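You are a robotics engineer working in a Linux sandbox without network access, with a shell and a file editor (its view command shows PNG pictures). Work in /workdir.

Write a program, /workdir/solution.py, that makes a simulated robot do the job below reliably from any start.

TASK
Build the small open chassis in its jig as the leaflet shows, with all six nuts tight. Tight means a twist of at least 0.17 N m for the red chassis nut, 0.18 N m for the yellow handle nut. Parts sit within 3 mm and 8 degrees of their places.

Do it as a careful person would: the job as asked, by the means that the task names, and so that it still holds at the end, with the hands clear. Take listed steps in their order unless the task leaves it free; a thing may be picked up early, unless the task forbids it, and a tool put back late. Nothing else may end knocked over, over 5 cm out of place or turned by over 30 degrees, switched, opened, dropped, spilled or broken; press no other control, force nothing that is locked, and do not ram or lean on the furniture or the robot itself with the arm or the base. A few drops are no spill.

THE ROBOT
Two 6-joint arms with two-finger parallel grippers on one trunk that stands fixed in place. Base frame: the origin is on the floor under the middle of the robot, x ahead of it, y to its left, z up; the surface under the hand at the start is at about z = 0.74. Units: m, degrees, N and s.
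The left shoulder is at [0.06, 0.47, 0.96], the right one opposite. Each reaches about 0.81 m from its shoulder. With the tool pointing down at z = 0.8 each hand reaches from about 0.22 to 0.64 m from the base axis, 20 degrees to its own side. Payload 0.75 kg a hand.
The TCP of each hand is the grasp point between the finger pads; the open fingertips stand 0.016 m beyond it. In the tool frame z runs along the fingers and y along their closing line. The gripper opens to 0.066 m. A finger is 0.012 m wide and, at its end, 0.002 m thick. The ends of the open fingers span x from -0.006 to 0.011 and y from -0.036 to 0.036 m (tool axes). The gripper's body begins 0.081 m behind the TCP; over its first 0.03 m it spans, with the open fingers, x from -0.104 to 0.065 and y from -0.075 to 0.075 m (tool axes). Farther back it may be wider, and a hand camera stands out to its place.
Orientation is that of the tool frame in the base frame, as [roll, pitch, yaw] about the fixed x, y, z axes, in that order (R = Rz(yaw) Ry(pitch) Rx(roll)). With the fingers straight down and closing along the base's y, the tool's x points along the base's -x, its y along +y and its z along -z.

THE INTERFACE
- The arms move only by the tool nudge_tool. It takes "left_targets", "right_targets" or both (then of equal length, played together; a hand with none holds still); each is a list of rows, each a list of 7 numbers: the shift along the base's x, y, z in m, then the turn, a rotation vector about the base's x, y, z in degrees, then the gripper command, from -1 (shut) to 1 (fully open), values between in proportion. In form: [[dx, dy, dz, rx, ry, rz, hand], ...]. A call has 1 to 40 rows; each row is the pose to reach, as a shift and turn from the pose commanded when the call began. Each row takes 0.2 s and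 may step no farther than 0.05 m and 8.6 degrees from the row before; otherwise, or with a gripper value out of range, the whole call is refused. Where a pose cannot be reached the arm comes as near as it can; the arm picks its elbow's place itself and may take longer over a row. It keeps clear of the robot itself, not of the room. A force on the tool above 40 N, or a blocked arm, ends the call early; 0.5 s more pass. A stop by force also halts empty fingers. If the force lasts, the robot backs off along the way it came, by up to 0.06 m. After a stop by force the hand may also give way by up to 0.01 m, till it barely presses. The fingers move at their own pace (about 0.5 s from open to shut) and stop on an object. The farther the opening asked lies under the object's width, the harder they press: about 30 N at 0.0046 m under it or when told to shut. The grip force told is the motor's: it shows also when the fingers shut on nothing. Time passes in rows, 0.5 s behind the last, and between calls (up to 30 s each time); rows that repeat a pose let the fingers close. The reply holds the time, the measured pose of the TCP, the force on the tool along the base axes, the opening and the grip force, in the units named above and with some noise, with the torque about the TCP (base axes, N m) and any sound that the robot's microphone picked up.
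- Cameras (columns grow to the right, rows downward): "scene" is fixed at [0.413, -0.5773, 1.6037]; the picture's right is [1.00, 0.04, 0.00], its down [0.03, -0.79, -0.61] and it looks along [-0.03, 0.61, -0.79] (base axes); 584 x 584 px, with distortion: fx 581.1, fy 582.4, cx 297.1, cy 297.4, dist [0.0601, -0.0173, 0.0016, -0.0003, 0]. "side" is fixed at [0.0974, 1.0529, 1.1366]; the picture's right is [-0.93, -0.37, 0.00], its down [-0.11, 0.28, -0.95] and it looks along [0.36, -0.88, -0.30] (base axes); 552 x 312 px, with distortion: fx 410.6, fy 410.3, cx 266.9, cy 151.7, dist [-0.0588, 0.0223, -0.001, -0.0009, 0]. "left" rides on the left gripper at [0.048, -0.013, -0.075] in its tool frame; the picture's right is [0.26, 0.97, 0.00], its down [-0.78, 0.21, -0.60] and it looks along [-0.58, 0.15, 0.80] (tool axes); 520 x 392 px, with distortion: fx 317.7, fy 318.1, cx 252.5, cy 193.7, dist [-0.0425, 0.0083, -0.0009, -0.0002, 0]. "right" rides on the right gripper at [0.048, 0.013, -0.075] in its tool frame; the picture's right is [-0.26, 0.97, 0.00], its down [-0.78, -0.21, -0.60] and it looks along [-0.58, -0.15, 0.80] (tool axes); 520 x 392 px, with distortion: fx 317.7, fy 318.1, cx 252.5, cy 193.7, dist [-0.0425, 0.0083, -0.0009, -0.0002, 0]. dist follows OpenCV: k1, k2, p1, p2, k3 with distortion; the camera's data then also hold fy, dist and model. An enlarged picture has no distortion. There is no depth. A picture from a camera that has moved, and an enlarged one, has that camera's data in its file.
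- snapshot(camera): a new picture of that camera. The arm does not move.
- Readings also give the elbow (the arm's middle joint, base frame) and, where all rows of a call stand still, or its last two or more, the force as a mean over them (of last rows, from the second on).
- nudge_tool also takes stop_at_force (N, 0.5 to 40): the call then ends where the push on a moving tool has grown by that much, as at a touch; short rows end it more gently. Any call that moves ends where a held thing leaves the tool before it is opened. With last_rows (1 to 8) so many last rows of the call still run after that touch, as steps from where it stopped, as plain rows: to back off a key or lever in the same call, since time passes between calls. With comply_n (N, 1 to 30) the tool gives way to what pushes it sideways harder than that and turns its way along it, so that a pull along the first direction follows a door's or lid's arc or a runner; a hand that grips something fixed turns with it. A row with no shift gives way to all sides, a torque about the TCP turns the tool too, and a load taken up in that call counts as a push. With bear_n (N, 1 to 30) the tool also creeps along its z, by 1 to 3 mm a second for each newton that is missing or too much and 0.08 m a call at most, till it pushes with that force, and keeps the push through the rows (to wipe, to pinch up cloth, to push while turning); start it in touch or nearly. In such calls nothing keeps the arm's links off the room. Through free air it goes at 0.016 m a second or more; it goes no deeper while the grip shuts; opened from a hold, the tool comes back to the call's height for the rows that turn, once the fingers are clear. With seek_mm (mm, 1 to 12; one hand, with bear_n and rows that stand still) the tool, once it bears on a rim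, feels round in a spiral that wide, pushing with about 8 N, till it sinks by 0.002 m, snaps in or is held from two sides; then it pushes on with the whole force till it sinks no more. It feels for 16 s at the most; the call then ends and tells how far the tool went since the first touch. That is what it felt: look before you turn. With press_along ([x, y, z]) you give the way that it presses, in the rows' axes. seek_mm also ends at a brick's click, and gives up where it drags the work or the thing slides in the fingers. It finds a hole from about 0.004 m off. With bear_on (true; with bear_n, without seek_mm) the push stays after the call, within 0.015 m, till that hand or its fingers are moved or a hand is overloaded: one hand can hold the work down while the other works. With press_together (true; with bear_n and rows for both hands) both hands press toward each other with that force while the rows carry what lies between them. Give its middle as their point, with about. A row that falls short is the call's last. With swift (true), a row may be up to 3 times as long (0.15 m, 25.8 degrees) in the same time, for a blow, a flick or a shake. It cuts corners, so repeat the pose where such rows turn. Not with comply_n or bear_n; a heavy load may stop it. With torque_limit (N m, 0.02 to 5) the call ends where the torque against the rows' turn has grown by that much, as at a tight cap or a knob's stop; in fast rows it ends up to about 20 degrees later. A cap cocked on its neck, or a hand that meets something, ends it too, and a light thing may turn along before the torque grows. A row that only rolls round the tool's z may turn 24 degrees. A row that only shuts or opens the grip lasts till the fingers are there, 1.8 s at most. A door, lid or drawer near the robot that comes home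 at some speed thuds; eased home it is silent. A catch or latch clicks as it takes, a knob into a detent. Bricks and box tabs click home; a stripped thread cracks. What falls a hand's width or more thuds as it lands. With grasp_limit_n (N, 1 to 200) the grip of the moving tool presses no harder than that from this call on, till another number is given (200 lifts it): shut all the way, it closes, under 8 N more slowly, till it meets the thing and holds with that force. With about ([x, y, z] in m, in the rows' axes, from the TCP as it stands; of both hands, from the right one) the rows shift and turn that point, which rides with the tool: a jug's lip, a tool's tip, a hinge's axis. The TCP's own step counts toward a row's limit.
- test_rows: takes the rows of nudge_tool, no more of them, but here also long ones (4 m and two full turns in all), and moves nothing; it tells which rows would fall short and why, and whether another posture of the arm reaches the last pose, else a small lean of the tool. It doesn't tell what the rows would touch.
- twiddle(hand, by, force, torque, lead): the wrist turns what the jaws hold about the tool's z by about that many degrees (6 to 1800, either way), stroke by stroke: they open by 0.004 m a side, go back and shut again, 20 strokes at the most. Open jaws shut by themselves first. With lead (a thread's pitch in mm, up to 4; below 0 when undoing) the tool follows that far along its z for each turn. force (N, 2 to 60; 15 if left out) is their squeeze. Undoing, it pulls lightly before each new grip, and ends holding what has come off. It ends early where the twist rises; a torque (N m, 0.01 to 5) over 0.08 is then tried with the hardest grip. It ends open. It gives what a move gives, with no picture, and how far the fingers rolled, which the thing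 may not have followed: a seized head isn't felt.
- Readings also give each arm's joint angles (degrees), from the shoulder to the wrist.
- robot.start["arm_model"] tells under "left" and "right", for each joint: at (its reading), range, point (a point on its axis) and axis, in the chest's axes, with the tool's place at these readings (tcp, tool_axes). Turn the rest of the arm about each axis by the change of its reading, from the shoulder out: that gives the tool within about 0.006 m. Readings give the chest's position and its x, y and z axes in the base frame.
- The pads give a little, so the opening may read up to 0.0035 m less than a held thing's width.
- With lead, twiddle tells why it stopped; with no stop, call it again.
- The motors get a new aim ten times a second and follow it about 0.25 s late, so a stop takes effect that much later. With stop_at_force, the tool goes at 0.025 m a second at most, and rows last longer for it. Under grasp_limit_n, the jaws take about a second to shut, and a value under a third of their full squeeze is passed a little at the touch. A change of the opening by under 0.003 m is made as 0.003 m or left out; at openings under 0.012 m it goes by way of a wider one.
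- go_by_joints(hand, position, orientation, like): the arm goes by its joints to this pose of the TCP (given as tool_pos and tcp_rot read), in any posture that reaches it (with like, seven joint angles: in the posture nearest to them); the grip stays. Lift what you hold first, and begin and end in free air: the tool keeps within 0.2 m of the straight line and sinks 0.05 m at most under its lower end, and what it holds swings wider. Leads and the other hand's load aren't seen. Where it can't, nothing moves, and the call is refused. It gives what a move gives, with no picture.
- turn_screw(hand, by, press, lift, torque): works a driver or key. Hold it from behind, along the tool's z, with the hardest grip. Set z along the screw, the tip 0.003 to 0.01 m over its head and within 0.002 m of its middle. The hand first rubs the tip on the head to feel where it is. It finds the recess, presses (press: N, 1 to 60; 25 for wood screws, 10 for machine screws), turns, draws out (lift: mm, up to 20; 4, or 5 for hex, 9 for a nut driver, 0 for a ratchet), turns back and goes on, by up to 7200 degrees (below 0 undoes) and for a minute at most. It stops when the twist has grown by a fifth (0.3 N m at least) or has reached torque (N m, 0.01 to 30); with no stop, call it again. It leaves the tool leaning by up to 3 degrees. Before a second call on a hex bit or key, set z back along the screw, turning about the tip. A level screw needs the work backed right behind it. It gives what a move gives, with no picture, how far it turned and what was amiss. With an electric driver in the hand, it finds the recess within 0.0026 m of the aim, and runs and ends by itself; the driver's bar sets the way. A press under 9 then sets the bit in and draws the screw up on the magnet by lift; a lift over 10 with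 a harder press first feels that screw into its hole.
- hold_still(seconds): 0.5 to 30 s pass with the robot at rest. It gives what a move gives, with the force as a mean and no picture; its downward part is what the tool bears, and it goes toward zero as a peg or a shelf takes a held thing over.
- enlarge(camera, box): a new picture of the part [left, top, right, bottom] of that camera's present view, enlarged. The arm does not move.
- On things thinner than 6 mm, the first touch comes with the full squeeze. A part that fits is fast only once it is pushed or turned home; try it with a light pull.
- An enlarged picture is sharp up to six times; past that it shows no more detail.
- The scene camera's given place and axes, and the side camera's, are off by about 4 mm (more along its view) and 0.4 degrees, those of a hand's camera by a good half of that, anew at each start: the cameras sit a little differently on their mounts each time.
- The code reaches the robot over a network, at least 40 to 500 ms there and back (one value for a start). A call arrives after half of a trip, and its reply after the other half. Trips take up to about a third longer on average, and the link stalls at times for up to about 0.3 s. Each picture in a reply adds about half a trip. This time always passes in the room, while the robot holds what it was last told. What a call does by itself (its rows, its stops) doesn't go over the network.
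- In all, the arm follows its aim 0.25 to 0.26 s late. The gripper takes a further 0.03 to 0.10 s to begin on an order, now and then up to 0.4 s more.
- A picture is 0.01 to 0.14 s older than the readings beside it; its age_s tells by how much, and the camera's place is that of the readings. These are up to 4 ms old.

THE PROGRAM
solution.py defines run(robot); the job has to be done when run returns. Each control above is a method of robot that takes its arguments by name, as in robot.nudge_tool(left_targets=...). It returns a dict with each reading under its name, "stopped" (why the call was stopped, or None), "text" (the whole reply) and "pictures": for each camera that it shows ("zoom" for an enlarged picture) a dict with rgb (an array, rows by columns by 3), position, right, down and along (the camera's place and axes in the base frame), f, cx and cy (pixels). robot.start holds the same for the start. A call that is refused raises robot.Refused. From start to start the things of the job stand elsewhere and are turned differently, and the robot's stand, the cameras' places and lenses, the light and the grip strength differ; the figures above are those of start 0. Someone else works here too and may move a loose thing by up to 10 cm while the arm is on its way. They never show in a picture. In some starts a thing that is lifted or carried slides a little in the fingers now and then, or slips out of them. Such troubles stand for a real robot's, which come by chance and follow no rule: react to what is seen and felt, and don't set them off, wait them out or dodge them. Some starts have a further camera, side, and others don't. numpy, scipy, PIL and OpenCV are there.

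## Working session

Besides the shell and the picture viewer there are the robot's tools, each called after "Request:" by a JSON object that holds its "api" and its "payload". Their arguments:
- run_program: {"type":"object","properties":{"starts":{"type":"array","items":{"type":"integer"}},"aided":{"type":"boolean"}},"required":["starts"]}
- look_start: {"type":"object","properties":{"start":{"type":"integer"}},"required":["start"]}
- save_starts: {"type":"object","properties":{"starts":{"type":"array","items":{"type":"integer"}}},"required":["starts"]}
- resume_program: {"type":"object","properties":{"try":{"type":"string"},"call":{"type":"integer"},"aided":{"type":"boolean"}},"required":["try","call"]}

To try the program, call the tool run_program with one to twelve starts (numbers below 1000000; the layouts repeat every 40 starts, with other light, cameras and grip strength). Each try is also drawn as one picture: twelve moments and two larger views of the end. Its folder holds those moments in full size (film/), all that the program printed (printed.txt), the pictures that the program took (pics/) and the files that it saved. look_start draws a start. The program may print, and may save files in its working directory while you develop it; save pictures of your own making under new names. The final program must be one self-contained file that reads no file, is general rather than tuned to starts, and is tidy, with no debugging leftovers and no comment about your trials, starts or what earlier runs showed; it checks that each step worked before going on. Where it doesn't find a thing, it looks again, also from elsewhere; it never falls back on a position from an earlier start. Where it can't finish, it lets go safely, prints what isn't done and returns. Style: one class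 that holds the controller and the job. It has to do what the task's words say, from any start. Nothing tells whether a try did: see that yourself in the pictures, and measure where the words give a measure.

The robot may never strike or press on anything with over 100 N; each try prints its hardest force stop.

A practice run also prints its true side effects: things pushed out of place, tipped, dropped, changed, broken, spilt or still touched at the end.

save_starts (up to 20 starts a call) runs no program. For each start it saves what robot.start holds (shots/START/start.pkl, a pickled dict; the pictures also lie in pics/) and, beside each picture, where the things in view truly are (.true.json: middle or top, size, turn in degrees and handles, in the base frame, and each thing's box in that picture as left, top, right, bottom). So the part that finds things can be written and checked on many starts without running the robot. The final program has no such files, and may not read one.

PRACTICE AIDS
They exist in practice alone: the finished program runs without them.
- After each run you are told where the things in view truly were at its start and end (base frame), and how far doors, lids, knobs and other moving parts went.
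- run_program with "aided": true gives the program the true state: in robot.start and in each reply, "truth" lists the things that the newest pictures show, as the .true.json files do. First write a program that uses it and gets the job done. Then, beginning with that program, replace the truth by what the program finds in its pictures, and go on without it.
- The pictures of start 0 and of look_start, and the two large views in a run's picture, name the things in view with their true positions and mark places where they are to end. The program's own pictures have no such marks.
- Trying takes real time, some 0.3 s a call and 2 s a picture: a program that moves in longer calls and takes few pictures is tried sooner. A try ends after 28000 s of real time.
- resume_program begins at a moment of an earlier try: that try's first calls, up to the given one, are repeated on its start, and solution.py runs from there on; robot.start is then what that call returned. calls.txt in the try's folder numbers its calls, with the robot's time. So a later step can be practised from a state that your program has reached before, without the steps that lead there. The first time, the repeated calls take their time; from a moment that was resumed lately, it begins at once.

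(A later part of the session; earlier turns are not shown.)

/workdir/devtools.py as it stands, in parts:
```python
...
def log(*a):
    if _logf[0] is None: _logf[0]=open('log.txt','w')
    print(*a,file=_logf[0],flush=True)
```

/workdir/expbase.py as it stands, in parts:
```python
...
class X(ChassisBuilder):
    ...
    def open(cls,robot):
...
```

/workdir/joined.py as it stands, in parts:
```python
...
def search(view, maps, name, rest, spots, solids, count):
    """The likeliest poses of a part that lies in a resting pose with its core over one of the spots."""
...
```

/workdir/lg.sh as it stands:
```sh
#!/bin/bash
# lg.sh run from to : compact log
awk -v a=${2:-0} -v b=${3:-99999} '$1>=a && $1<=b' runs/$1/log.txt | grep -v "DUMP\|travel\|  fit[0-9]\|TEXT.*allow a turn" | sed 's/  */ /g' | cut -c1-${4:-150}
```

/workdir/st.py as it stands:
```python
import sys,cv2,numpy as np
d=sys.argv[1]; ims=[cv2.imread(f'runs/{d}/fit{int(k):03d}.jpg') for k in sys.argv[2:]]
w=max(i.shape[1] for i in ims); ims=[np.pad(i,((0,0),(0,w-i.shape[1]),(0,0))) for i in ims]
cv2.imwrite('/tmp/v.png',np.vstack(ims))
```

```bash
cd /workdir; ./lg.sh 032_start50 2790 2945 120 | grep -v settle;  ./lg.sh 032_start50 2985 3012 120 | grep -v settle
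```

```text
2795 3988s measured carrier [1.4 -0.4 15.4 -0.3 -0.3 -0.5] F [-1.9 2.8 -2.0] gap 17.3
2801 3995s measured carrier [0.5 1.0 9.0 0.0 -0.2 -0.3] F [-0.8 0.7 4.5] gap 17.3
2805 3998s measured carrier [0.2 0.8 8.4 -0.1 -0.4 -0.4] F [0.6 -1.1 4.3] gap 17.3
2809 4002s measured carrier [-0.2 1.9 17.9 0.1 -0.4 -0.4] F [0.5 -1.0 -8.1] gap 17.3
2813 4005s measured carrier [-0.2 -1.6 13.1 -0.8 -0.4 -0.4] F [-6.4 6.9 1.8] gap 17.3
2817 4008s measured carrier [-0.2 -0.8 8.2 -0.5 -0.0 -0.2] F [0.3 -1.1 1.9] gap 17.3
2821 4012s measured carrier [-0.1 -0.7 8.0 -0.5 0.1 -0.2] F [2.0 -3.4 6.0] gap 17.3
2825 4016s measured carrier [0.3 -0.6 6.5 0.4 -0.8 0.3] F [-10.1 12.8 14.1] gap 17.3
2829 4024s measured carrier [0.2 -0.9 5.2 0.2 -0.9 0.0] F [2.2 -4.0 12.8] gap 17.3
2834 4037s measured carrier [0.3 -0.8 4.0 -0.3 -1.1 0.2] F [1.8 -4.8 13.5] gap 17.3
2839 4055s measured carrier [0.3 -0.9 1.6 0.2 -0.7 -0.0] F [7.9 -10.7 -4.4] gap 17.3
2839 4055s SETBACK RuntimeError('the board carrier does not go down onto its seat') < next_step:2383 next_step:2307 next
2846 4070s measured carrier [1.1 0.7 13.2 -0.1 0.0 -0.2] F [-4.7 1.2 2.1] gap 17.3
2850 4077s DELIVERED carrier [49.3 339.7 -0.0 0.0 0.0 -0.1] False
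2851 4079s PLAN carrier left cost 2.1 w 18.000000000000004 tip [-40.0 0.0 2.5] lean 0 from [49.3 339.7 -0.0 0.0 0.0 -0.1
2865 4101s picked gap 17.3 sq 19.8 tips in part [-38.1 0.0 3.2]
2870 4110s measured carrier [-1.6 -1.8 17.8 1.1 -0.4 -0.6] F [0.7 -1.4 3.5] gap 17.3
2884 4124s measured carrier [1.0 -1.1 15.6 0.4 -0.3 -0.1] F [-0.5 0.3 -2.6] gap 17.3
2890 4131s measured carrier [-0.1 -0.1 9.4 0.7 -0.1 0.0] F [-0.7 1.3 2.3] gap 17.3
2894 4134s measured carrier [-0.7 0.2 19.0 0.6 -0.2 -0.1] F [2.9 -3.0 -7.2] gap 17.3
2900 4140s measured carrier [0.9 -1.7 15.5 0.2 -0.4 0.0] F [2.5 -3.9 2.8] gap 17.3
2910 4150s measured carrier [-0.3 0.4 8.3 0.7 0.2 -0.4] F [-7.8 9.2 2.4] gap 17.3
2914 4154s measured carrier [-0.4 0.4 8.2 0.7 0.2 -0.4] F [-2.2 1.2 3.5] gap 17.3
2918 4158s measured carrier [-0.9 0.8 15.9 0.9 0.3 -0.6] F [1.2 -1.9 -8.1] gap 17.3
2925 4173s measured carrier [0.3 -2.2 14.2 -0.3 -0.3 -0.4] F [7.0 -9.7 -5.0] gap 17.3
2929 4177s measured carrier [-0.4 0.3 7.9 0.0 0.2 -0.3] F [-7.6 9.7 2.9] gap 17.3
2933 4181s measured carrier [-0.4 0.3 7.7 0.0 0.1 -0.4] F [-1.6 1.4 2.9] gap 17.3
2937 4184s measured carrier [0.2 0.6 0.4 -0.0 -0.1 -0.0] F [-2.0 3.7 5.7] gap 17.3
2942 4190s measured carrier [0.1 0.6 0.4 0.3 0.0 -0.0] F [0.8 -3.3 -6.3] gap 24.1
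2942 4190s DELIVERED carrier [-0.3 -34.7 42.6 0.0 -0.0 -0.4] True
2943 4193s PLAN carrier right cost 2.1 w 18.000000000000004 tip [0.0 0.0 2.5] lean 0 from [30.2 -288.6 -0.0 0.0 -0.0 10.
2988 4311s measured carrier [-1.2 2.5 18.3 2.2 -0.3 -0.2] F [-0.6 0.3 3.4] gap 17.3
2995 4317s measured carrier [0.8 -1.1 13.9 -0.4 -0.3 -0.4] F [1.4 -0.2 0.0] gap 17.3
2999 4321s measured carrier [0.4 -0.2 8.5 -0.2 -0.2 -0.3] F [0.6 -0.8 3.8] gap 17.3
3003 4325s measured carrier [-0.1 -0.3 6.0 -0.3 -0.1 -0.2] F [1.7 -1.6 3.8] gap 17.3
3007 4328s measured carrier [0.3 -0.1 0.4 -0.2 0.1 0.5] F [-2.1 1.9 5.0] gap 17.3
3012 4333s measured carrier [0.2 -0.2 0.2 0.3 0.0 0.5] F [7.5 -8.4 -5.6] gap 24.1
3012 4333s DELIVERED carrier [-0.1 34.5 42.5 -0.0 -0.0 -179.9] True
```

```bash
cd /workdir; for d in runs/032_*; do echo -n "${d#runs/032_} "; grep "DELIVERED long.*True\|DELIVERED cross.*True" $d/log.txt | awk '{printf "%s %s %s] ", $4, $5, $6}'; echo; done; ./lg.sh 032_start89 270 400 130 | grep -v "settle\|foot\*"; cat r6.py | head -5; OMP_NUM_THREADS=1 python3 r6.py 032 | cut -c1-200 | head -14
```

```text
start15 long [61.3 0.5] long [-60.1 0.2] cross [0.5 90.4] cross [1.2 -89.2] 
start43 long [61.0 -0.0] long [-59.5 -0.7] cross [0.2 -91.2] cross [0.7 88.9] 
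start46 long [60.7 -0.9] long [-59.4 -0.8] cross [-0.1 -90.3] cross [0.9 89.8] 
start50 long [58.7 1.1] long [-59.7 0.8] cross [-0.5 -89.4] cross [0.5 89.4] 
start56 long [58.6 1.3] long [-59.8 -1.2] cross [-0.1 -90.6] cross [1.0 88.6] 
start81 long [58.8 0.7] long [-61.0 -1.3] cross [0.6 -90.3] cross [-1.1 88.5] 
start84 long [59.8 0.2] long [-60.8 1.0] cross [-0.1 -89.2] cross [0.7 90.1] 
start87 long [60.6 0.6] long [-60.7 0.3] cross [-0.7 89.8] cross [1.4 -89.4] 
start88 long [60.8 -0.8] long [-61.3 0.2] cross [-0.3 89.8] cross [0.2 -89.0] 
start89 long [60.9 -0.8] long [-61.0 -0.6] cross [0.3 -91.9] cross [0.3 88.9] 
start91 long [59.9 -0.3] long [-60.5 -0.1] cross [0.5 -88.1] cross [0.2 90.3] 
start93 long [60.0 -0.0] long [-59.2 0.0] cross [0.9 89.0] cross [-0.1 -89.4] 
 275 537s measured long [-1.0 -0.7 64.7 0.9 -0.1 -0.3] F [3.0 -1.5 3.6] gap 19.4
 302 565s measured long [0.6 -0.3 56.5 -0.5 -0.5 0.0] F [11.6 -8.4 -7.6] gap 19.4
 306 568s measured long [-1.0 1.2 46.9 -0.3 -0.3 0.0] F [-8.0 4.2 0.9] gap 19.4
 310 573s measured long [0.9 -0.7 0.1 -0.0 -0.2 0.1] F [-8.7 6.9 5.2] gap 19.4
 315 578s measured long [1.1 -0.9 0.2 -0.0 0.3 0.1] F [19.4 -11.2 -5.4] gap 26.4
 315 578s DELIVERED long [60.9 -0.8 22.5 -0.0 0.0 -89.9] True
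 316 580s PLAN long left cost 0.1 w 20.0 tip [0.0 0.0 6.0] lean 0 from [-39.8 241.1 0.0 -0.0 -0.0 0.0] to [-60.0 -0.1 22.6 0.0 -0.
 323 598s SETBACK RuntimeError("the hand's camera does not see the long rail") < next_step:2383 next_step:2307 next_step:2154 pick
 330 610s SURVEY [425.4 298.0 750.0] missing {} 84s
 330 610s carrier[92.6 -281.3 -0.0 0.0] carrier[154.5 -431.0 -0.0 0.0] yellow[-160.7 -55.5 0.0 0.0] upright[-177.1 114.7 0.0 0.0] 
 331 642s PLAN long left cost 0.5 w 20.0 tip [-15.0 0.0 6.9] lean 10 from [5.4 154.0 -0.3 -1.5 -0.1 0.5] to [-60.0 -0.1 22.6 0.0 -
 342 665s picked gap 19.4 sq 26.1 tips in part [-16.4 0.0 5.2]
 347 672s measured long [0.2 0.3 65.9 1.2 0.3 -0.5] F [1.4 -0.9 2.8] gap 19.4
 355 679s measured long [0.6 -1.5 59.1 -0.2 -0.7 0.0] F [6.7 -5.7 -1.1] gap 19.4
 359 682s measured long [-1.4 1.2 46.8 0.7 0.4 -0.2] F [-8.5 6.8 1.1] gap 19.4
 363 686s measured long [0.3 -0.5 0.5 0.1 -0.5 -0.3] F [2.0 -1.4 8.9] gap 19.4
 368 691s measured long [-0.3 -0.4 0.2 -0.0 -0.1 -0.0] F [7.0 -6.2 -5.6] gap 26.4
 368 691s DELIVERED long [-61.0 -0.6 22.6 -0.0 0.0 -90.0] True
 369 694s PLAN cross left cost 3.3 w 20.0 tip [-20.0 0.0 9.2] lean 40 from [85.9 364.9 0.0 0.0 -0.0 157.3] to [0.1 -90.0 42.5 0.0 
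 382 729s picked gap 19.4 sq 26.4 tips in part [20.6 0.1 10.5]
 388 744s measured cross [-0.3 -0.2 44.5 0.1 0.3 -1.1] F [-5.5 10.7 1.4] gap 19.4
from dbg import *
for d in sorted(glob.glob(f'runs/{sys.argv[1]}_start*'),key=lambda d:int(d.split('start')[1])):
    fs=sorted(glob.glob(d+'/state_*'),key=lambda f:int(f.split('_')[-3]))
    S=[X.load(Record(),f) for f in fs]
    for h in HANDS:
start15 l mean [0.0 0.0 0.1 0.2 0.3 0.5] band [0.2 0.1 -0.0 0.1 -0.3 0.1] q3 t -0 -0 -0 -0 -0 1 1 -0 -0 1
start15 r mean [-0.1 -0.2 0.7 0.3 0.3 -0.6] band [0.2 -0.2 -0.5 0.2 0.0 -0.2] q3 t -0 -1 -1 -0 1 3 2 2 1 1
start43 l mean [0.2 -0.4 0.0 -0.1 0.3 0.5] band [-0.1 0.0 0.8 0.4 0.0 -0.1] q3 t -0 -0 1 0 0 0 -0 -0 -0 1
start43 r mean [-0.1 -0.0 -0.3 -0.2 1.0 -0.1] band [0.2 -0.2 -0.1 0.6 -0.3 -0.2] q3 t -1 -0 0 -0 -1 -0 0 -0 -0 0
start46 l mean [0.2 0.1 0.6 -0.2 0.3 0.7] band [0.4 -0.1 0.3 -0.2 0.1 -0.6] q3 t 1 1 1 -1 1 1 2 1 0 -0
start46 r mean [-0.1 -0.2 -0.8 -0.1 0.4 -0.3] band [0.6 0.2 1.2 -0.1 0.5 -0.1] q3 t -2 -1 -1 -1 0 -0 -1 -1 -1 0
start50 l mean [0.2 0.1 -0.3 0.3 0.7 0.4] band [0.2 -0.1 1.0 0.1 0.2 -0.4] q3 t -1 -2 -1 1 0 0 0 -0 -1 0
start50 r mean [0.1 0.4 -0.0 -0.3 1.0 -0.2] band [-0.3 -0.2 -0.8 -0.1 0.1 0.2] q3 t -1 -1 -1 -1 -1 1 1 1 1 1
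start56 l mean [-0.0 -0.5 0.2 -0.3 0.8 0.5] band [0.3 0.4 -0.2 0.0 -0.4 0.1] q3 t -0 -1 -1 -0 1 1 1 0 0 1
start56 r mean [-0.4 -0.6 0.8 -0.2 0.0 -0.5] band [0.3 0.0 0.5 0.8 0.7 1.3] q3 t 0 1 1 1 1 1 1 1 1 1
start81 l mean [0.2 -0.5 0.6 0.3 0.3 0.7] band [0.1 0.4 0.3 0.1 -0.5 -0.0] q3 t 0 -0 -1 -0 1 1 2 1 1 1
start81 r mean [0.0 -0.3 -0.0 -0.0 0.4 -0.2] band [-0.2 -0.2 -0.3 0.4 0.4 0.4] q3 t -0 -0 -0 -0 0 1 1 1 0 -1
start84 l mean [0.2 -0.2 0.4 0.5 -0.1 0.6] band [0.3 0.5 0.4 0.2 -0.1 -0.2] q3 t -0 0 -0 0 1 1 1 0 -0 0
start84 r mean [0.3 -0.5 -0.2 0.1 0.5 -0.2] band [-0.1 0.1 0.5 0.3 -0.8 -0.3] q3 t -1 0 -0 -0 0 -0 -1 -1 0 1
```

```bash
cd /workdir; ./lg.sh 032_start46 780 1060 420 | grep "felt\|STROK\|PULLED\|TIGHT\|measured\|SETBACK" | tail -22; echo; ./lg.sh 032_start89 960 1130 420 | grep "felt\|STROK\|PULLED\|TIGHT\|measured\|SETBACK"; echo;  ./lg.sh 032_start81 1410 1520 120 | grep -v settle
```

```text
 833 1417s measured red [0.2 -0.3 6.2 0.2 -0.1 2.0] F [-12.8 17.5 -0.6] gap 31.5
 841 1444s felt 21.8/5(-3+5.9) o-2 21.8/6(-2-1.7) o-0
 844 1444s measured red [1.1 0.7 7.5 -0.6 1.4 2.5] F [16.5 -21.6 -2.8] gap 30.8
 845 1446s felt C1[-0.8,0.4,-3.3]
 852 1456s felt 30.8/4 30.8/6 30.8/1 30.8/2 30.8/0 30.8/4
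 897 1516s felt 21.3/10(3-2.1) 21.3/6(1-0.2) 21.3/6(1+0.0) 21.3/4(1-0.0) 21.3/3(1-0.1) 21.1/5(1-0.0) 21.1/9(1-0.0) 21.1/4(1-0.3) 21.1/4(0-0.0) 21.1/5(0-0.1) 21.1/7(0+0.0) 21.1/4(0-0.2) 21.1/5(0-0.2) 21.1/8(-0-0.1) 21.1/5(-0-0.2) 21.1/5(-0-2.7) 21.1/6(-3+0.3) 21.1/5(-3-0.1) 21.1/7(-3+0.0) 21.1/7(-3-0.1) 21.1/6(-3-0.0) 21.1/8(-3-0.1) 21.1/0(-3+0.1) 21.1/4(-3-0.0) 21.1/2(-3-0.0) 21.1/9(-3-0.2) 21.1/7(-3+0.1) 21.1/9(-3+0
 942 1575s felt 21.1/8(1-0.5) 21.1/4(0+0.0) 21.1/4(0+0.0) 21.1/2(0-0.0) 21.1/1(0-0.2) 21.1/1(-0+0.0) 21.1/0(0-0.1) 21.1/0(-0-0.1) 21.1/3(-0-0.1) 21.1/5(-0+0.0) 21.1/4(-0-0.1) 21.1/4(-0+0.0) 21.1/3(-0+0.0) 21.1/6(-0-0.2) 21.1/2(-0+0.2) 21.1/2(-0-0.0) 21.1/5(-0-0.1) 21.1/2(-0+0.1) 21.1/8(-0-0.1) 21.1/5(-0+0.0) 21.1/4(-0+0.0) 21.1/2(-0-0.1) 21.1/8(-0+0.0) 21.1/3(-0+0.0) 21.1/7(-0-0.1) 21.1/8(-0-0.1) 21.1/5(-1-0.0) 21.1/
 944 1578s felt 0.0/9(4-1.6)
 944 1578s PULLED False
 946 1580s felt o0
 949 1580s measured red [-0.1 -0.2 2.8 0.2 0.0 2.9] F [2.1 -2.4 -4.5] gap 31.0
 949 1580s SETBACK RuntimeError('the red nut has not come tight') < next_step:2383 next_step:2307 next_step:2148 tighten:2290 tighten:2098
 956 1596s STROKES left lean 10 -66 45
 961 1605s measured red [-0.1 -0.2 2.7 0.2 0.0 2.6] F [-2.5 3.2 1.7] gap 31.0
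 966 1616s felt C2[2.3,2.2,35.6] 31.0/-3
 969 1616s measured red [-0.0 -0.5 2.9 -0.0 -0.1 2.9] F [14.2 -16.9 -4.6] gap 31.0
1021 1719s felt 21.8/4(-0-0.8) o-1 21.8/6(-1-0.4) o0 21.8/3(-1-0.3) o-0 21.8/5(-0-0.2) o-2 21.8/12(-1-0.5) o-2 21.8/5(-0-0.6) o-0 21.8/2(-1-0.3) o-1 21.8/2(-1-0.3) o-1 21.8/1(1-0.4) o-3 21.8/11(-0-0.5) o-1 21.8/6(-0-0.6) o-1 21.8/4(1-0.6) o-3 21.8/5(-0-0.6) o-2
1024 1719s measured red [0.1 -0.5 1.2 -0.0 -0.2 3.1] F [12.8 -17.0 -3.9] gap 30.8
1031 1730s felt 30.8/-2 30.8/2 30.8/1 30.8/1 30.8/0 30.8/-8
1040 1742s felt 21.1/4(1-0.5) 21.1/-2(0-0.3) 21.1/4(-0+0.1) 21.1/5(-0-0.1) 21.1/8(-0+0.1) 21.1/9(-0-0.0) o-1
1049 1755s felt 21.3/2(0-0.6) 21.1/2(-1+0.0) 21.1/4(-1+0.3) 21.1/3(-0-0.1) 21.1/4(-0-0.2) 21.1/4(-1-0.0) o-1
1058 1767s felt 21.3/3(0-0.2) 21.3/2(0-0.2) 21.3/8(-0-0.1) 21.3/4(-0-0.1) 21.3/3(-0-0.1) 21.3/3(-0+0.1) o-2

 976 1680s felt 21.3/3(0-0.2) 21.3/5(-0-0.3) 21.3/7(-0-0.5) 21.3/3(-1-2.2) 21.3/7(-3-0.0) 21.3/9(-3-0.0) 21.3/3(-3-0.1) 21.3/4(-3-0.6) 21.3/7(-4+0.2) 21.3/3(-4+0.0) 21.3/6(-4-0.1) 21.3/2(-4-0.2) 21.3/3(-4+0.2) 21.3/1(-4-0.1) 21.3/3(-4+0.0) 21.3/8(-4-0.2) 21.3/5(-4+0.1) 21.3/5(-4-0.2) 21.3/4(-4+0.2) 21.3/3(-4-0.1) 21.3/10(-4+0.0) 21.3/6(-4+0.1) 21.3/4(-4-0.2) 21.3/3(-4-0.1) 21.3/3(-4+0.1) 21.3/3(-4+0.1) 21.3/5(-4+0.1)
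1021 1742s felt 21.3/2(-1-0.3) 21.3/9(-2-0.1) 21.3/4(-2-0.1) 21.3/5(-2-0.2) 21.3/9(-2-0.3) 21.3/5(-2+0.1) 21.3/5(-2-0.0) 21.3/3(-2-0.3) 21.3/4(-2-0.1) 21.3/8(-3+0.1) 21.3/4(-2-0.2) 21.3/0(-3+0.1) 21.3/3(-3-0.1) 21.3/6(-3-0.1) 21.3/4(-3+0.1) 21.3/2(-3+0.0) 21.3/9(-3-0.1) 21.3/7(-3+0.1) 21.3/2(-3-0.0) 21.3/3(-3-0.2) 21.3/3(-3+0.1) 21.3/8(-3-0.1) 21.3/4(-3-0.0) 21.3/5(-3+0.2) 21.3/5(-3-0.2) 21.3/4(-3+0.1) 21.3/4(-3-0.0)
1023 1745s felt 0.0/2(5-3.8)
1023 1745s PULLED False
1025 1748s felt o-7
1028 1748s measured red [0.1 0.0 0.9 0.3 -0.2 1.2] F [-4.4 2.9 -3.3] gap 31.0
1028 1748s SETBACK RuntimeError('the red nut has not come tight') < next_step:2383 next_step:2307 next_step:2148 tighten:2290 tighten:2098
1036 1765s STROKES left lean 10 -60 45
1041 1772s measured red [0.1 -0.6 1.4 0.2 -0.0 1.3] F [-1.1 0.6 2.8] gap 31.0
1045 1782s felt C1[-0.5,3.6,36.0] 31.0/6
1048 1782s measured red [0.2 -0.5 1.2 0.2 -0.2 1.2] F [18.9 -11.4 -3.0] gap 31.0
1055 1794s felt 31.0/-3 31.0/3 31.0/4 31.0/7 31.0/2 31.0/7
1064 1807s felt 21.3/4(-2-0.1) 21.3/9(-2-0.0) 21.3/9(-2+0.0) 21.3/0(-2+0.0) 21.3/11(-2-0.0) 21.3/14(-2-0.0) o-3
1073 1820s felt 21.3/9(-2-0.3) 21.3/7(-2-0.0) 21.3/6(-2+0.0) 21.3/10(-2+0.0) 21.3/13(-2+0.1) 21.3/10(-2+0.0) o-3
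1082 1833s felt 21.3/6(-1+0.1) 21.3/4(-1-0.2) 21.3/6(-1-0.1) 21.3/9(-1+0.0) 21.3/7(-1+0.0) 21.3/7(-1-0.0) o-2
1091 1846s felt 21.3/6(-0+0.2) 21.3/5(-0+0.1) 21.3/-2(0-0.1) 21.3/5(-0+0.1) 21.3/8(0+0.0) 21.3/7(0-0.0) o-2
1100 1859s felt 21.6/8(-1+0.1) 21.3/8(-1-0.1) 21.3/11(-1-0.0) 21.3/11(-1+0.0) 21.3/12(-1+0.1) 21.3/9(-1+0.1) o-3
1109 1872s felt 21.3/7(-0+0.3) 21.3/8(0+0.1) 21.3/6(0-0.1) 21.3/9(0-0.1) 21.3/11(-0+0.0) 21.3/24(-0-0.0) o-3
1113 1878s felt 21.3/20(0-0.8) 21.3/28(-0+0.0) 21.3/38(-0+0.2)
1113 1878s PULLED True
1115 1881s felt o-3
1118 1881s measured red [0.2 -0.7 0.7 0.2 0.3 0.9] F [6.6 -4.6 -5.7] gap 31.5
1118 1881s TIGHT red [60.0 89.4 63.3 0.2 0.2 15.9]

1413 2381s measured upright [0.6 1.5 94.5 0.5 -0.1 -0.4] F [2.6 -0.9 4.2] gap 19.4
1440 2408s measured upright [-1.3 -2.5 87.4 -0.2 0.9 -0.1] F [-0.4 1.0 -1.8] gap 19.4
1446 2413s measured upright [-0.7 -0.9 80.1 0.3 1.4 0.2] F [-4.6 2.4 0.8] gap 19.4
1450 2419s measured upright [0.7 -0.4 2.4 -0.1 -0.6 -0.3] F [2.5 -1.1 8.2] gap 19.4
1455 2436s measured upright [1.0 -0.1 2.3 0.2 -0.4 -0.3] F [5.3 -2.4 13.0] gap 19.4
1462 2468s measured upright [1.0 -0.2 2.4 -0.2 -0.5 -0.2] F [12.2 -5.4 2.2] gap 19.4
1471 2514s measured upright [0.7 -0.6 2.2 -0.3 -0.3 1.3] F [-3.9 3.1 -3.2] gap 19.4
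1471 2514s SETBACK RuntimeError('the upright does not go down onto its seat') < next_step:2383 next_step:2307 next_step:
1478 2523s measured upright [-1.0 -0.8 95.1 0.1 -0.0 0.3] F [1.6 -1.4 4.6] gap 19.4
1491 2546s measured upright [0.5 -0.8 88.9 0.0 0.1 -0.1] F [-7.0 3.7 -3.9] gap 19.4
1496 2551s measured upright [-0.9 -0.9 81.0 0.2 1.1 0.2] F [-3.8 2.9 2.3] gap 19.4
1500 2557s measured upright [0.8 -0.4 0.5 -0.2 -0.1 -0.2] F [2.1 -1.2 6.8] gap 19.4
1505 2562s measured upright [0.8 -0.4 0.4 -0.0 -0.0 -0.2] F [-0.3 0.1 -6.1] gap 26.4
1505 2562s DELIVERED upright [0.0 88.6 62.6 0.0 -0.0 89.8] True
1506 2564s PLAN handle right cost 0.6 w 10.0 tip [-20.0 -4.0 30.0] lean 90 from [-19.4 -192.0 10.3 91.9 5.1 4.8] to [-19
1519 2600s picked gap 11.0 sq 28.8 tips in part [-21.2 -5.8 30.1]
```

```bash
cd /workdir; ./lg.sh 032_start46 740 845 330 | grep "felt\|STROK\|PULLED\|TIGHT\|measured\|SETBACK\|DELIV"; ./lg.sh 032_start89 760 970 400 | grep "felt\|STROK\|PULLED\|TIGHT\|measured\|SETBACK\|DELIV" | tail -14; grep -n "def swing" -B1 -A12 expbase.py
```

```text
 741 1263s felt 21.3/3(2-0.6) 21.3/8(2+0.1) 21.3/14(2+0.0) 21.3/14(2+0.0) 21.3/19(2+0.2) 21.3/22(2+0.2) o-5
 750 1276s felt 21.3/7(2-0.1) 21.3/11(2-0.1) 21.3/6(2+0.1) 21.3/12(2+0.3) 21.3/20(2-0.1) 21.3/20(2+0.1) o-3
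 759 1289s felt 21.3/-15(1-0.2) 21.3/9(0+0.3) 21.3/13(1-0.1) 21.3/18(1-0.1) 21.3/14(1+0.1) 21.3/18(1+0.1) o-3
 768 1302s felt 21.3/5(2-0.4) 21.3/9(1+0.2) 21.3/17(1-0.1) 21.3/23(1+0.4) 21.3/14(2-0.0) 21.3/37(2-0.2) o-3
 772 1307s felt 21.3/28(1-0.3) 21.3/39(1+0.2) 21.3/49(1+0.2)
 772 1307s PULLED True
 774 1309s felt o-4
 777 1309s measured red [0.1 -0.1 0.1 0.4 -0.1 0.3] F [15.8 -9.8 -6.1] gap 31.5
 777 1309s TIGHT red [59.6 -90.4 62.6 0.4 -0.1 -14.7]
 798 1354s measured red [-1.3 -0.8 24.3 0.2 0.4 -0.5] F [2.3 1.3 3.8] gap 21.3
 802 1356s measured red [0.5 -0.1 16.6 0.4 -0.1 -0.7] F [2.9 4.3 3.6] gap 21.3
 808 1362s measured red [-0.4 -1.0 9.2 -0.0 0.4 -1.1] F [-4.7 -5.8 2.4] gap 21.3
 812 1364s measured red [-0.0 0.5 6.3 -0.3 0.5 -0.4] F [5.9 7.2 8.4] gap 21.3
 817 1369s measured red [-0.0 0.1 6.3 0.2 -0.1 0.5] F [4.0 5.5 -6.1] gap 30.4
 817 1369s DELIVERED red [-60.5 -90.0 68.9 -0.0 -0.0 -29.5] True
 818 1371s STROKES left lean 0 -254 315
 825 1400s measured red [0.1 -0.4 6.3 0.2 -0.1 1.1] F [4.5 -6.2 2.6] gap 31.5
 830 1417s felt C2[-0.3,0.8,32.5] 31.5/6
 833 1417s measured red [0.2 -0.3 6.2 0.2 -0.1 2.0] F [-12.8 17.5 -0.6] gap 31.5
 841 1444s felt 21.8/5(-3+5.9) o-2 21.8/6(-2-1.7) o-0
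 844 1444s measured red [1.1 0.7 7.5 -0.6 1.4 2.5] F [16.5 -21.6 -2.8] gap 30.8
 845 1446s felt C1[-0.8,0.4,-3.3]
 878 1515s measured red [-0.2 0.4 10.6 0.6 1.1 0.4] F [-14.3 8.9 0.7] gap 21.6
 882 1518s measured red [-0.2 -0.5 6.5 -0.2 -0.1 0.2] F [17.4 -11.0 -1.3] gap 21.6
 887 1523s measured red [-0.2 -0.9 6.7 0.2 -0.0 1.1] F [3.3 -2.9 -6.9] gap 30.6
 887 1523s DELIVERED red [60.0 89.6 69.2 -0.0 -0.0 16.1] True
 888 1526s STROKES left lean 0 -236 315
 892 1532s measured red [0.1 -0.3 6.7 0.2 0.0 0.8] F [15.9 -11.3 1.0] gap 30.6
 896 1549s felt C1[0.1,0.4,41.1] 30.6/-3
 899 1549s measured red [0.1 -0.1 6.5 0.3 0.1 0.5] F [4.7 -2.6 1.7] gap 30.6
 908 1577s felt C1[1.5,-0.6,-2.6] 21.8/5(-0-1.8) o-2 21.8/1(3-3.8) o-2
 911 1577s measured red [0.1 -0.4 4.7 0.3 0.1 1.0] F [19.4 -13.3 -3.3] gap 30.8
 920 1605s felt C1[0.3,1.2,-2.5] 21.8/4(1-1.7) o-2 21.8/6(3-4.4) o-3
 923 1605s measured red [-0.2 -0.3 5.0 1.0 -0.8 1.7] F [18.6 -13.0 -3.2] gap 30.8
 924 1608s felt C1[-0.6,0.7,-5.2]
 931 1618s felt 30.8/1 30.8/3 30.8/2 30.8/2 30.8/1 30.8/5
51-        if s.felt: s.say('     felt',' '.join(s.felt)); s.felt=[]
52:    def swing(s,st,c,a,b,**k):
53-        z=apply(st.arm.tool,EZ*13*MM)[2]; t=super().swing(st,c,a,b,**k); z1=apply(st.arm.tool,EZ*13*MM)[2]
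54-        if b>a: s.felt=s.felt+['%.1f/%.0f'%(st.arm.gap*1e3,t*100)+('(%.0f%+.1f)'%((z-c[2]-NUT_GRIP)*1e3,(z1-z)*1e3) if st.arm.grip<-0.99 else '')]
55-        if b<a and len(s.felt)>3 and s.pulling: s.flush()
56-        return t
57-    def let_go(s,st):
58-        z=apply(st.arm.tool,PAD)[2]; super().let_go(st); s.felt=s.felt+['o%.0f'%((apply(st.arm.tool,PAD)[2]-z)*1e3)]
59-    pulling=False
60-    def pull_tight(s,st,n):
61-        s.flush(); s.pulling=True
62-        try: r=super().pull_tight(st,n)
63-        finally: s.pulling=False; s.flush()
64-        s.say('   PULLED',r); return r
```

```bash
cd /workdir; awk '$1>=899 && $1<=923' runs/032_start89/log.txt | grep " fit" | cut -c1-190; awk '$1>=833 && $1<=844' runs/032_start46/log.txt | grep " fit" | cut -c1-190; cat r2.py; OMP_NUM_THREADS=1 python3 r2.py 032_start46 818 830 846 left | cut -c1-200
```

```text
 899  1549s     fit77 red m=0.68 n=207 d [-0.0 0.2 -0.2 0.1 0.1 -0.2] sd [0.1 0.2 0.1 0.4 0.5 1.5] eyes [0.63, 0.63, 0.67] [0.7 0.6 -0.8 -0.1 -0.3 0.3] 0.5s
 911  1577s     fit78 red m=0.67 n=206 d [0.0 -0.2 -0.4 -0.0 -0.0 0.4] sd [0.1 0.2 0.1 0.4 0.5 1.5] eyes [0.63, 0.63, 0.67] [0.1 0.4 0.0 -0.0 -0.1 -0.0] 0.5s
 923  1605s     fit79 red m=0.65 n=200 d [-0.3 0.1 1.7 0.7 -0.9 0.8] sd [0.1 0.2 0.1 0.4 0.5 1.5] eyes [0.63, 0.55, 0.61] [0.0 1.8 -1.5 -0.4 0.0 0.1] 0.4s
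 833  1417s     fit76 red m=0.69 n=315 d [0.0 0.1 -0.1 -0.0 -0.0 0.9] sd [0.1 0.1 0.1 0.3 0.3 1.5] eyes [0.61, 0.6, 0.61] [0.2 -1.1 0.1 -0.1 -0.4 0.1] 0.7s
 844  1444s     fit77 red m=0.70 n=321 d [0.9 1.0 2.7 -0.8 1.5 0.5] sd [0.1 0.1 0.1 0.3 0.3 1.5] eyes [0.56, 0.47, 0.53] [0.1 -0.1 -0.3 0.1 0.0 -0.1] 0.7s
from dbg import *
d,c0,a,b,hand=sys.argv[1],int(sys.argv[2]),int(sys.argv[3]),int(sys.argv[4]),sys.argv[5]
s=replay(d,c0); arm=s.arms[hand]; print('extra',f1(arm.extra.T/DEG),'errors',f1(arm.errors[:6]/DEG))
for k in range(a,b):
    if k not in s.robot.replies: continue
    r=s.robot.replies[k]; ChassisBuilder.read(s,r)
    print(k,"%.1f"%r["time_s"],"%.1f"%(arm.gap*1e3),np.round(arm.q/DEG,2),f1((apply(arm.tool,PAD)-s.jig.pose[:3,3])*1e3),'F',f1(arm.force),[l[:110] for l in r['text'].split('\n') if 'reach' in l])
extra [0.0 0.1 -0.0 0.0 0.1 0.1 0.1 -0.0 -0.1 -0.1 0.1 0.1] errors [-0.7 -0.4 -0.6 0.8 4.3 -1.5]
830 1417.1 31.5 [ -52.71   55.88   43.23   -0.3    77.4  -157.24] [-60.7 -93.1 79.0] F [-12.8 17.5 -0.6] []
834 1420.0 21.8 [ -52.69   56.05   43.42   -0.32   77.06 -157.73] [-60.6 -93.0 76.3] F [0.8 -0.8 0.6] []
835 1425.1 21.8 [-52.28  55.23  43.88  -0.65  77.03 157.65] [-56.3 -89.8 82.2] F [-3.7 5.5 -3.1] []
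836 1426.1 30.8 [-52.34  55.29  44.06  -0.62  76.83 157.77] [-56.8 -89.9 80.6] F [6.2 -8.4 -1.4] []
837 1431.2 30.8 [ -52.72   55.54   44.34   -0.61   76.68 -157.01] [-62.6 -92.7 76.7] F [-10.1 13.8 -0.2] []
838 1432.8 21.8 [ -52.53   55.74   43.91   -0.55   76.87 -157.52] [-60.4 -92.0 76.9] F [-9.2 12.7 -0.4] []
839 1437.8 21.8 [-52.5   55.84  44.06  -0.42  76.42 157.27] [-57.5 -90.7 75.1] F [8.5 -10.3 6.1] []
840 1438.9 30.8 [-52.49  56.16  43.46  -0.45  77.38 157.67] [-58.5 -89.3 75.0] F [-10.1 13.6 1.4] []
841 1443.9 30.8 [ -52.58   55.19   44.8    -0.28   76.35 -157.23] [-60.5 -91.1 77.8] F [16.5 -21.6 -2.8] []
845 1446.2 30.8 [ -52.27   55.07   44.41   -0.6    76.66 -156.94] [-58.4 -90.6 81.0] F [-13.2 15.9 0.7] []
```

```bash
cd /workdir; python3 st.py 032_start46 76 77; python3 -c "
import cv2; print(cv2.imread('/tmp/v.png').shape)"
```

```text
(1168, 1752, 3)
```

View /tmp/v.png

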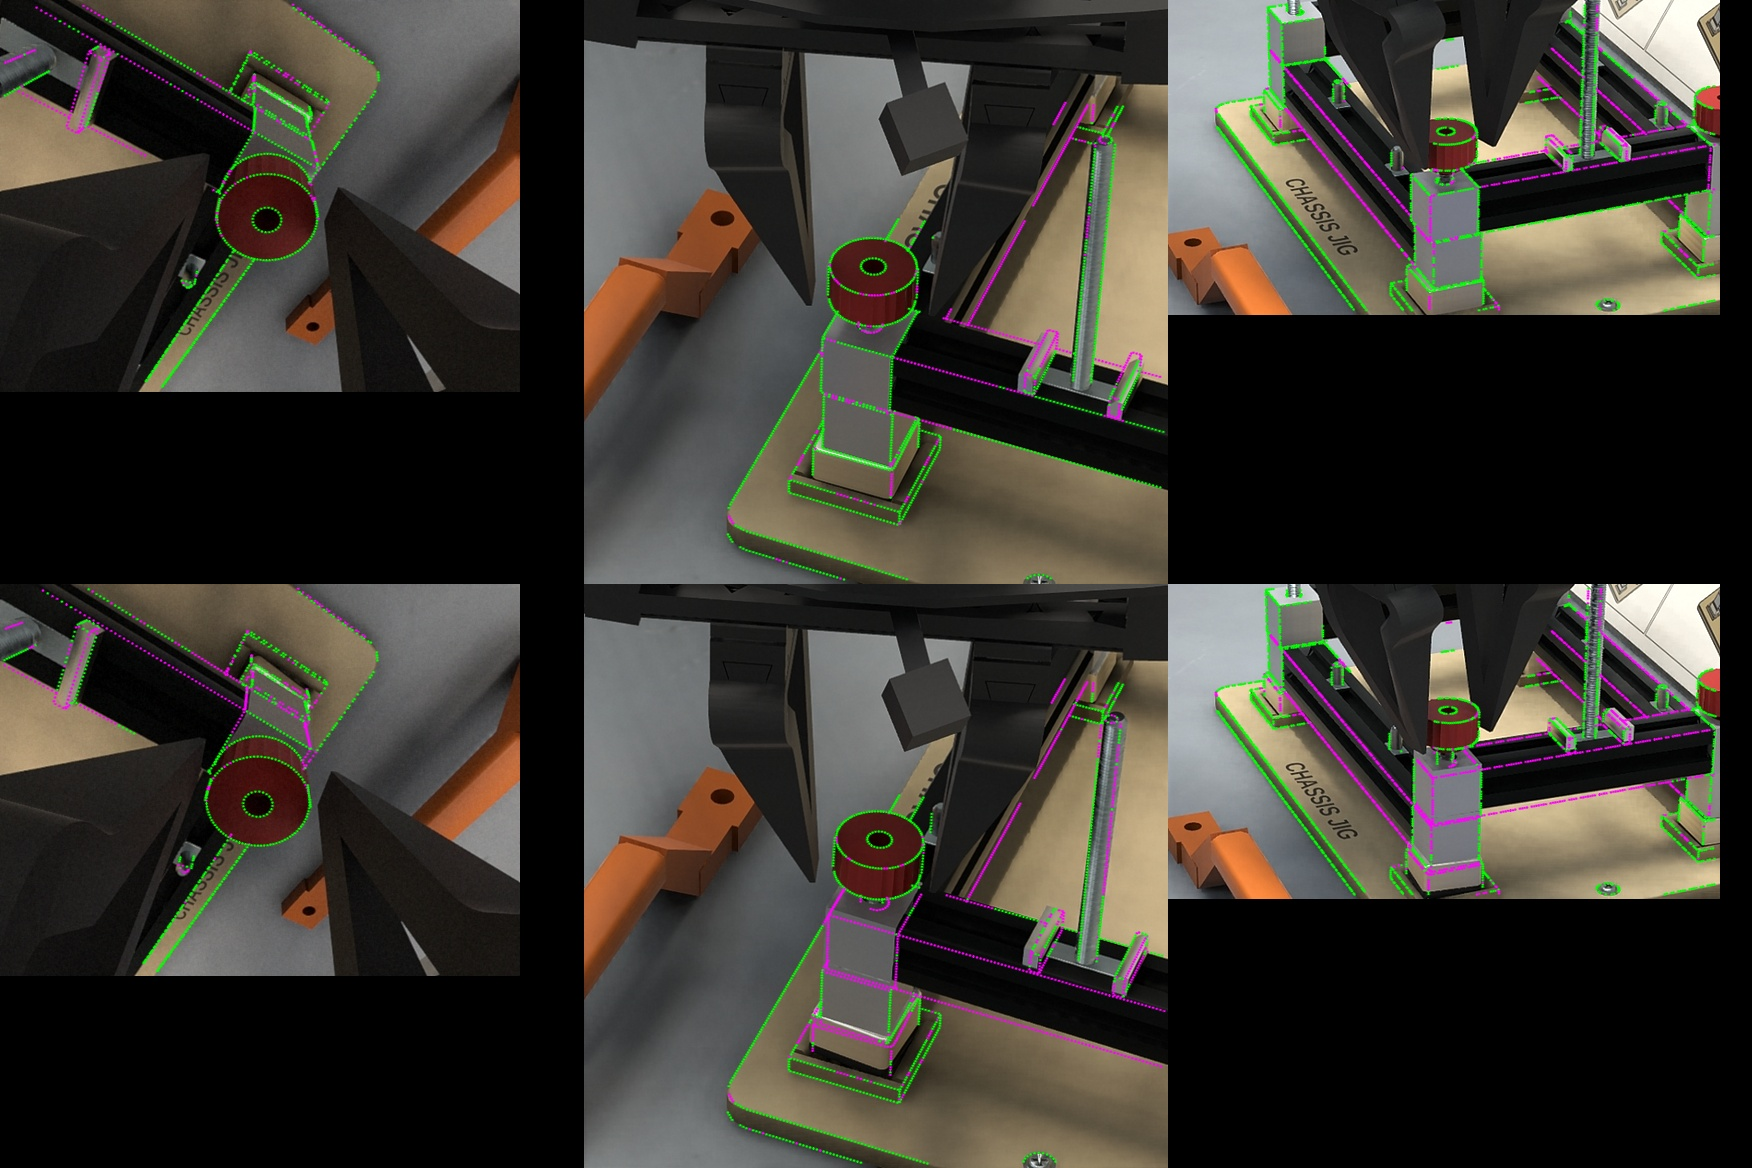

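```bash
cd /workdir; cat > r8.py <<'E'
import sys,glob,re
for d in sorted(glob.glob('runs/%s_*'%sys.argv[1])):
    cur=None; out=[]
    for l in open(d+'/log.txt'):
        if 'STROKES' in l: w=l.split(); cur=dict(h=w[3][0]+w[5]+'/'+w[7],rise=[],hs=[],t=int(w[1][:-1]),c=w[0])
        elif cur and 'felt' in l: cur['rise']+=[float(x) for x in re.findall(r'\(-?\d+([+-][\d.]+)\)',l)]
        elif cur and 'measured' in l: cur['hs'].append(l.split()[6]); cur['k']=l.split()[3]
        elif cur and ('TIGHT' in l or 'SETBACK' in l):
            if cur.get('k')==sys.argv[2] and (len(sys.argv)<4 or re.search(sys.argv[3],cur['h'])): print(d[14:],cur['c'],cur['h'],int(l.split()[1][:-1])-cur['t'],'s rise %.1f'%max(cur['rise']+[-9]),' '.join(cur['hs'][1:]),'' if 'TIGHT' in l else 'FAIL')
            cur=None
E
python3 r8.py 032 red | sort -k3,3
```

```text
15 1191 l0/315 187 s rise 0.5 6.1 4.4 2.7 0.9 0.0 
43 1146 l0/315 183 s rise 0.2 6.2 4.5 2.8 1.1 0.3 
43 847 l0/315 174 s rise 0.4 6.3 4.5 2.9 1.1 0.3 
46 1172 l0/315 178 s rise 0.1 6.2 4.6 2.8 1.1 0.2 
46 1367 l0/315 165 s rise 0.5 6.4 4.6 2.9 1.1 0.5 
46 818 l0/315 209 s rise 5.9 6.2 7.5 2.8 FAIL
50 1142 l0/315 195 s rise 0.1 6.5 4.8 3.0 1.3 0.6 
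50 758 l0/315 205 s rise -0.0 6.3 4.5 2.8 1.1 0.4 
50 949 l0/315 170 s rise 0.3 6.4 4.6 2.9 1.1 0.5 
56 1107 l0/315 176 s rise 0.2 6.3 4.5 2.7 0.9 0.2 
56 772 l0/315 183 s rise 0.4 6.3 4.5 2.7 1.0 0.2 
56 938 l0/315 162 s rise 0.2 6.3 4.6 2.8 1.1 0.4 
81 1087 l0/315 165 s rise -0.0 6.3 4.7 2.9 1.1 0.3 
81 744 l0/315 188 s rise 0.1 6.3 4.5 2.7 0.9 0.3 
81 926 l0/315 162 s rise 0.1 6.4 4.6 2.8 1.2 0.2 
84 674 l0/315 187 s rise 0.1 6.4 4.7 2.9 1.2 0.5 
84 992 l0/315 179 s rise 0.2 6.2 4.5 2.7 0.9 0.3 
87 933 l0/315 206 s rise 0.0 6.4 4.6 2.9 1.2 0.6 
88 599 l0/315 219 s rise 0.1 6.2 4.5 2.7 1.0 0.3 
88 888 l0/315 215 s rise 0.2 6.3 4.5 2.8 1.0 0.3 
89 1293 l0/315 196 s rise 0.1 6.1 4.4 2.5 0.8 0.3 
89 888 l0/315 222 s rise 1.3 6.5 4.7 5.0 0.9 FAIL
91 1152 l0/315 215 s rise 0.2 6.2 4.5 2.7 0.9 0.2 
91 858 l0/315 200 s rise 0.1 6.2 4.5 2.7 1.1 0.3 
93 1229 l0/315 201 s rise 0.1 6.2 4.4 2.7 1.0 0.5 
46 956 l10/45 231 s rise 0.4 2.9 1.2 0.3 
89 1036 l10/45 116 s rise 0.3 1.2 0.7 
50 469 l30/45 455 s rise 0.2 6.5 4.4 2.5 0.6 0.4 
56 482 l35/45 435 s rise 0.4 6.2 4.1 2.2 0.6 0.2 
46 522 l40/45 477 s rise 0.4 6.0 4.1 2.1 0.8 0.6 0.1 
81 463 l40/45 431 s rise 0.4 6.4 4.3 2.3 0.7 0.6 0.3 
87 485 l40/45 515 s rise 0.3 6.3 4.2 2.3 0.6 0.3 
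15 577 l50/44 475 s rise 0.3 6.1 4.1 2.1 0.8 0.7 0.4 
93 614 l50/45 524 s rise 0.5 6.0 4.0 2.1 0.7 0.1 
15 1338 r0/315 171 s rise 0.2 6.1 4.5 2.6 0.9 0.1 
43 994 r0/315 174 s rise 0.5 6.2 4.5 2.7 1.0 0.3 
84 519 r0/315 166 s rise 0.2 6.4 4.6 2.8 1.0 0.3 
84 842 r0/315 167 s rise 0.3 6.5 4.9 3.0 1.3 0.3 
87 1084 r0/315 198 s rise -0.0 6.4 4.6 2.8 1.1 0.6 
87 783 r0/315 205 s rise 0.4 6.3 4.6 2.8 1.1 0.3 
88 1043 r0/315 188 s rise 0.1 6.3 4.5 2.8 1.0 0.2 
88 747 r0/315 192 s rise 0.1 6.5 4.8 2.9 1.1 0.3 
89 1168 r0/315 141 s rise -0.0 6.5 4.9 3.1 1.6 0.7 0.7 
91 1006 r0/315 190 s rise 0.2 6.3 4.6 2.7 1.1 0.4 
93 1374 r0/315 188 s rise 0.2 6.4 4.6 2.9 1.1 0.5 
89 552 r35/45 453 s rise 0.5 6.6 4.1 2.0 0.3 0.4 
91 546 r40/45 544 s rise 0.5 6.0 4.0 2.0 0.6 0.1 
43 530 r45/45 449 s rise 0.4 6.0 4.0 2.0 0.6 0.1 
93 929 r45/45 496 s rise 0.7 6.0 4.1 2.2 0.6 -0.1 
15 882 r50/45 487 s rise 0.2 6.0 4.0 2.0 0.7 0.1 
```

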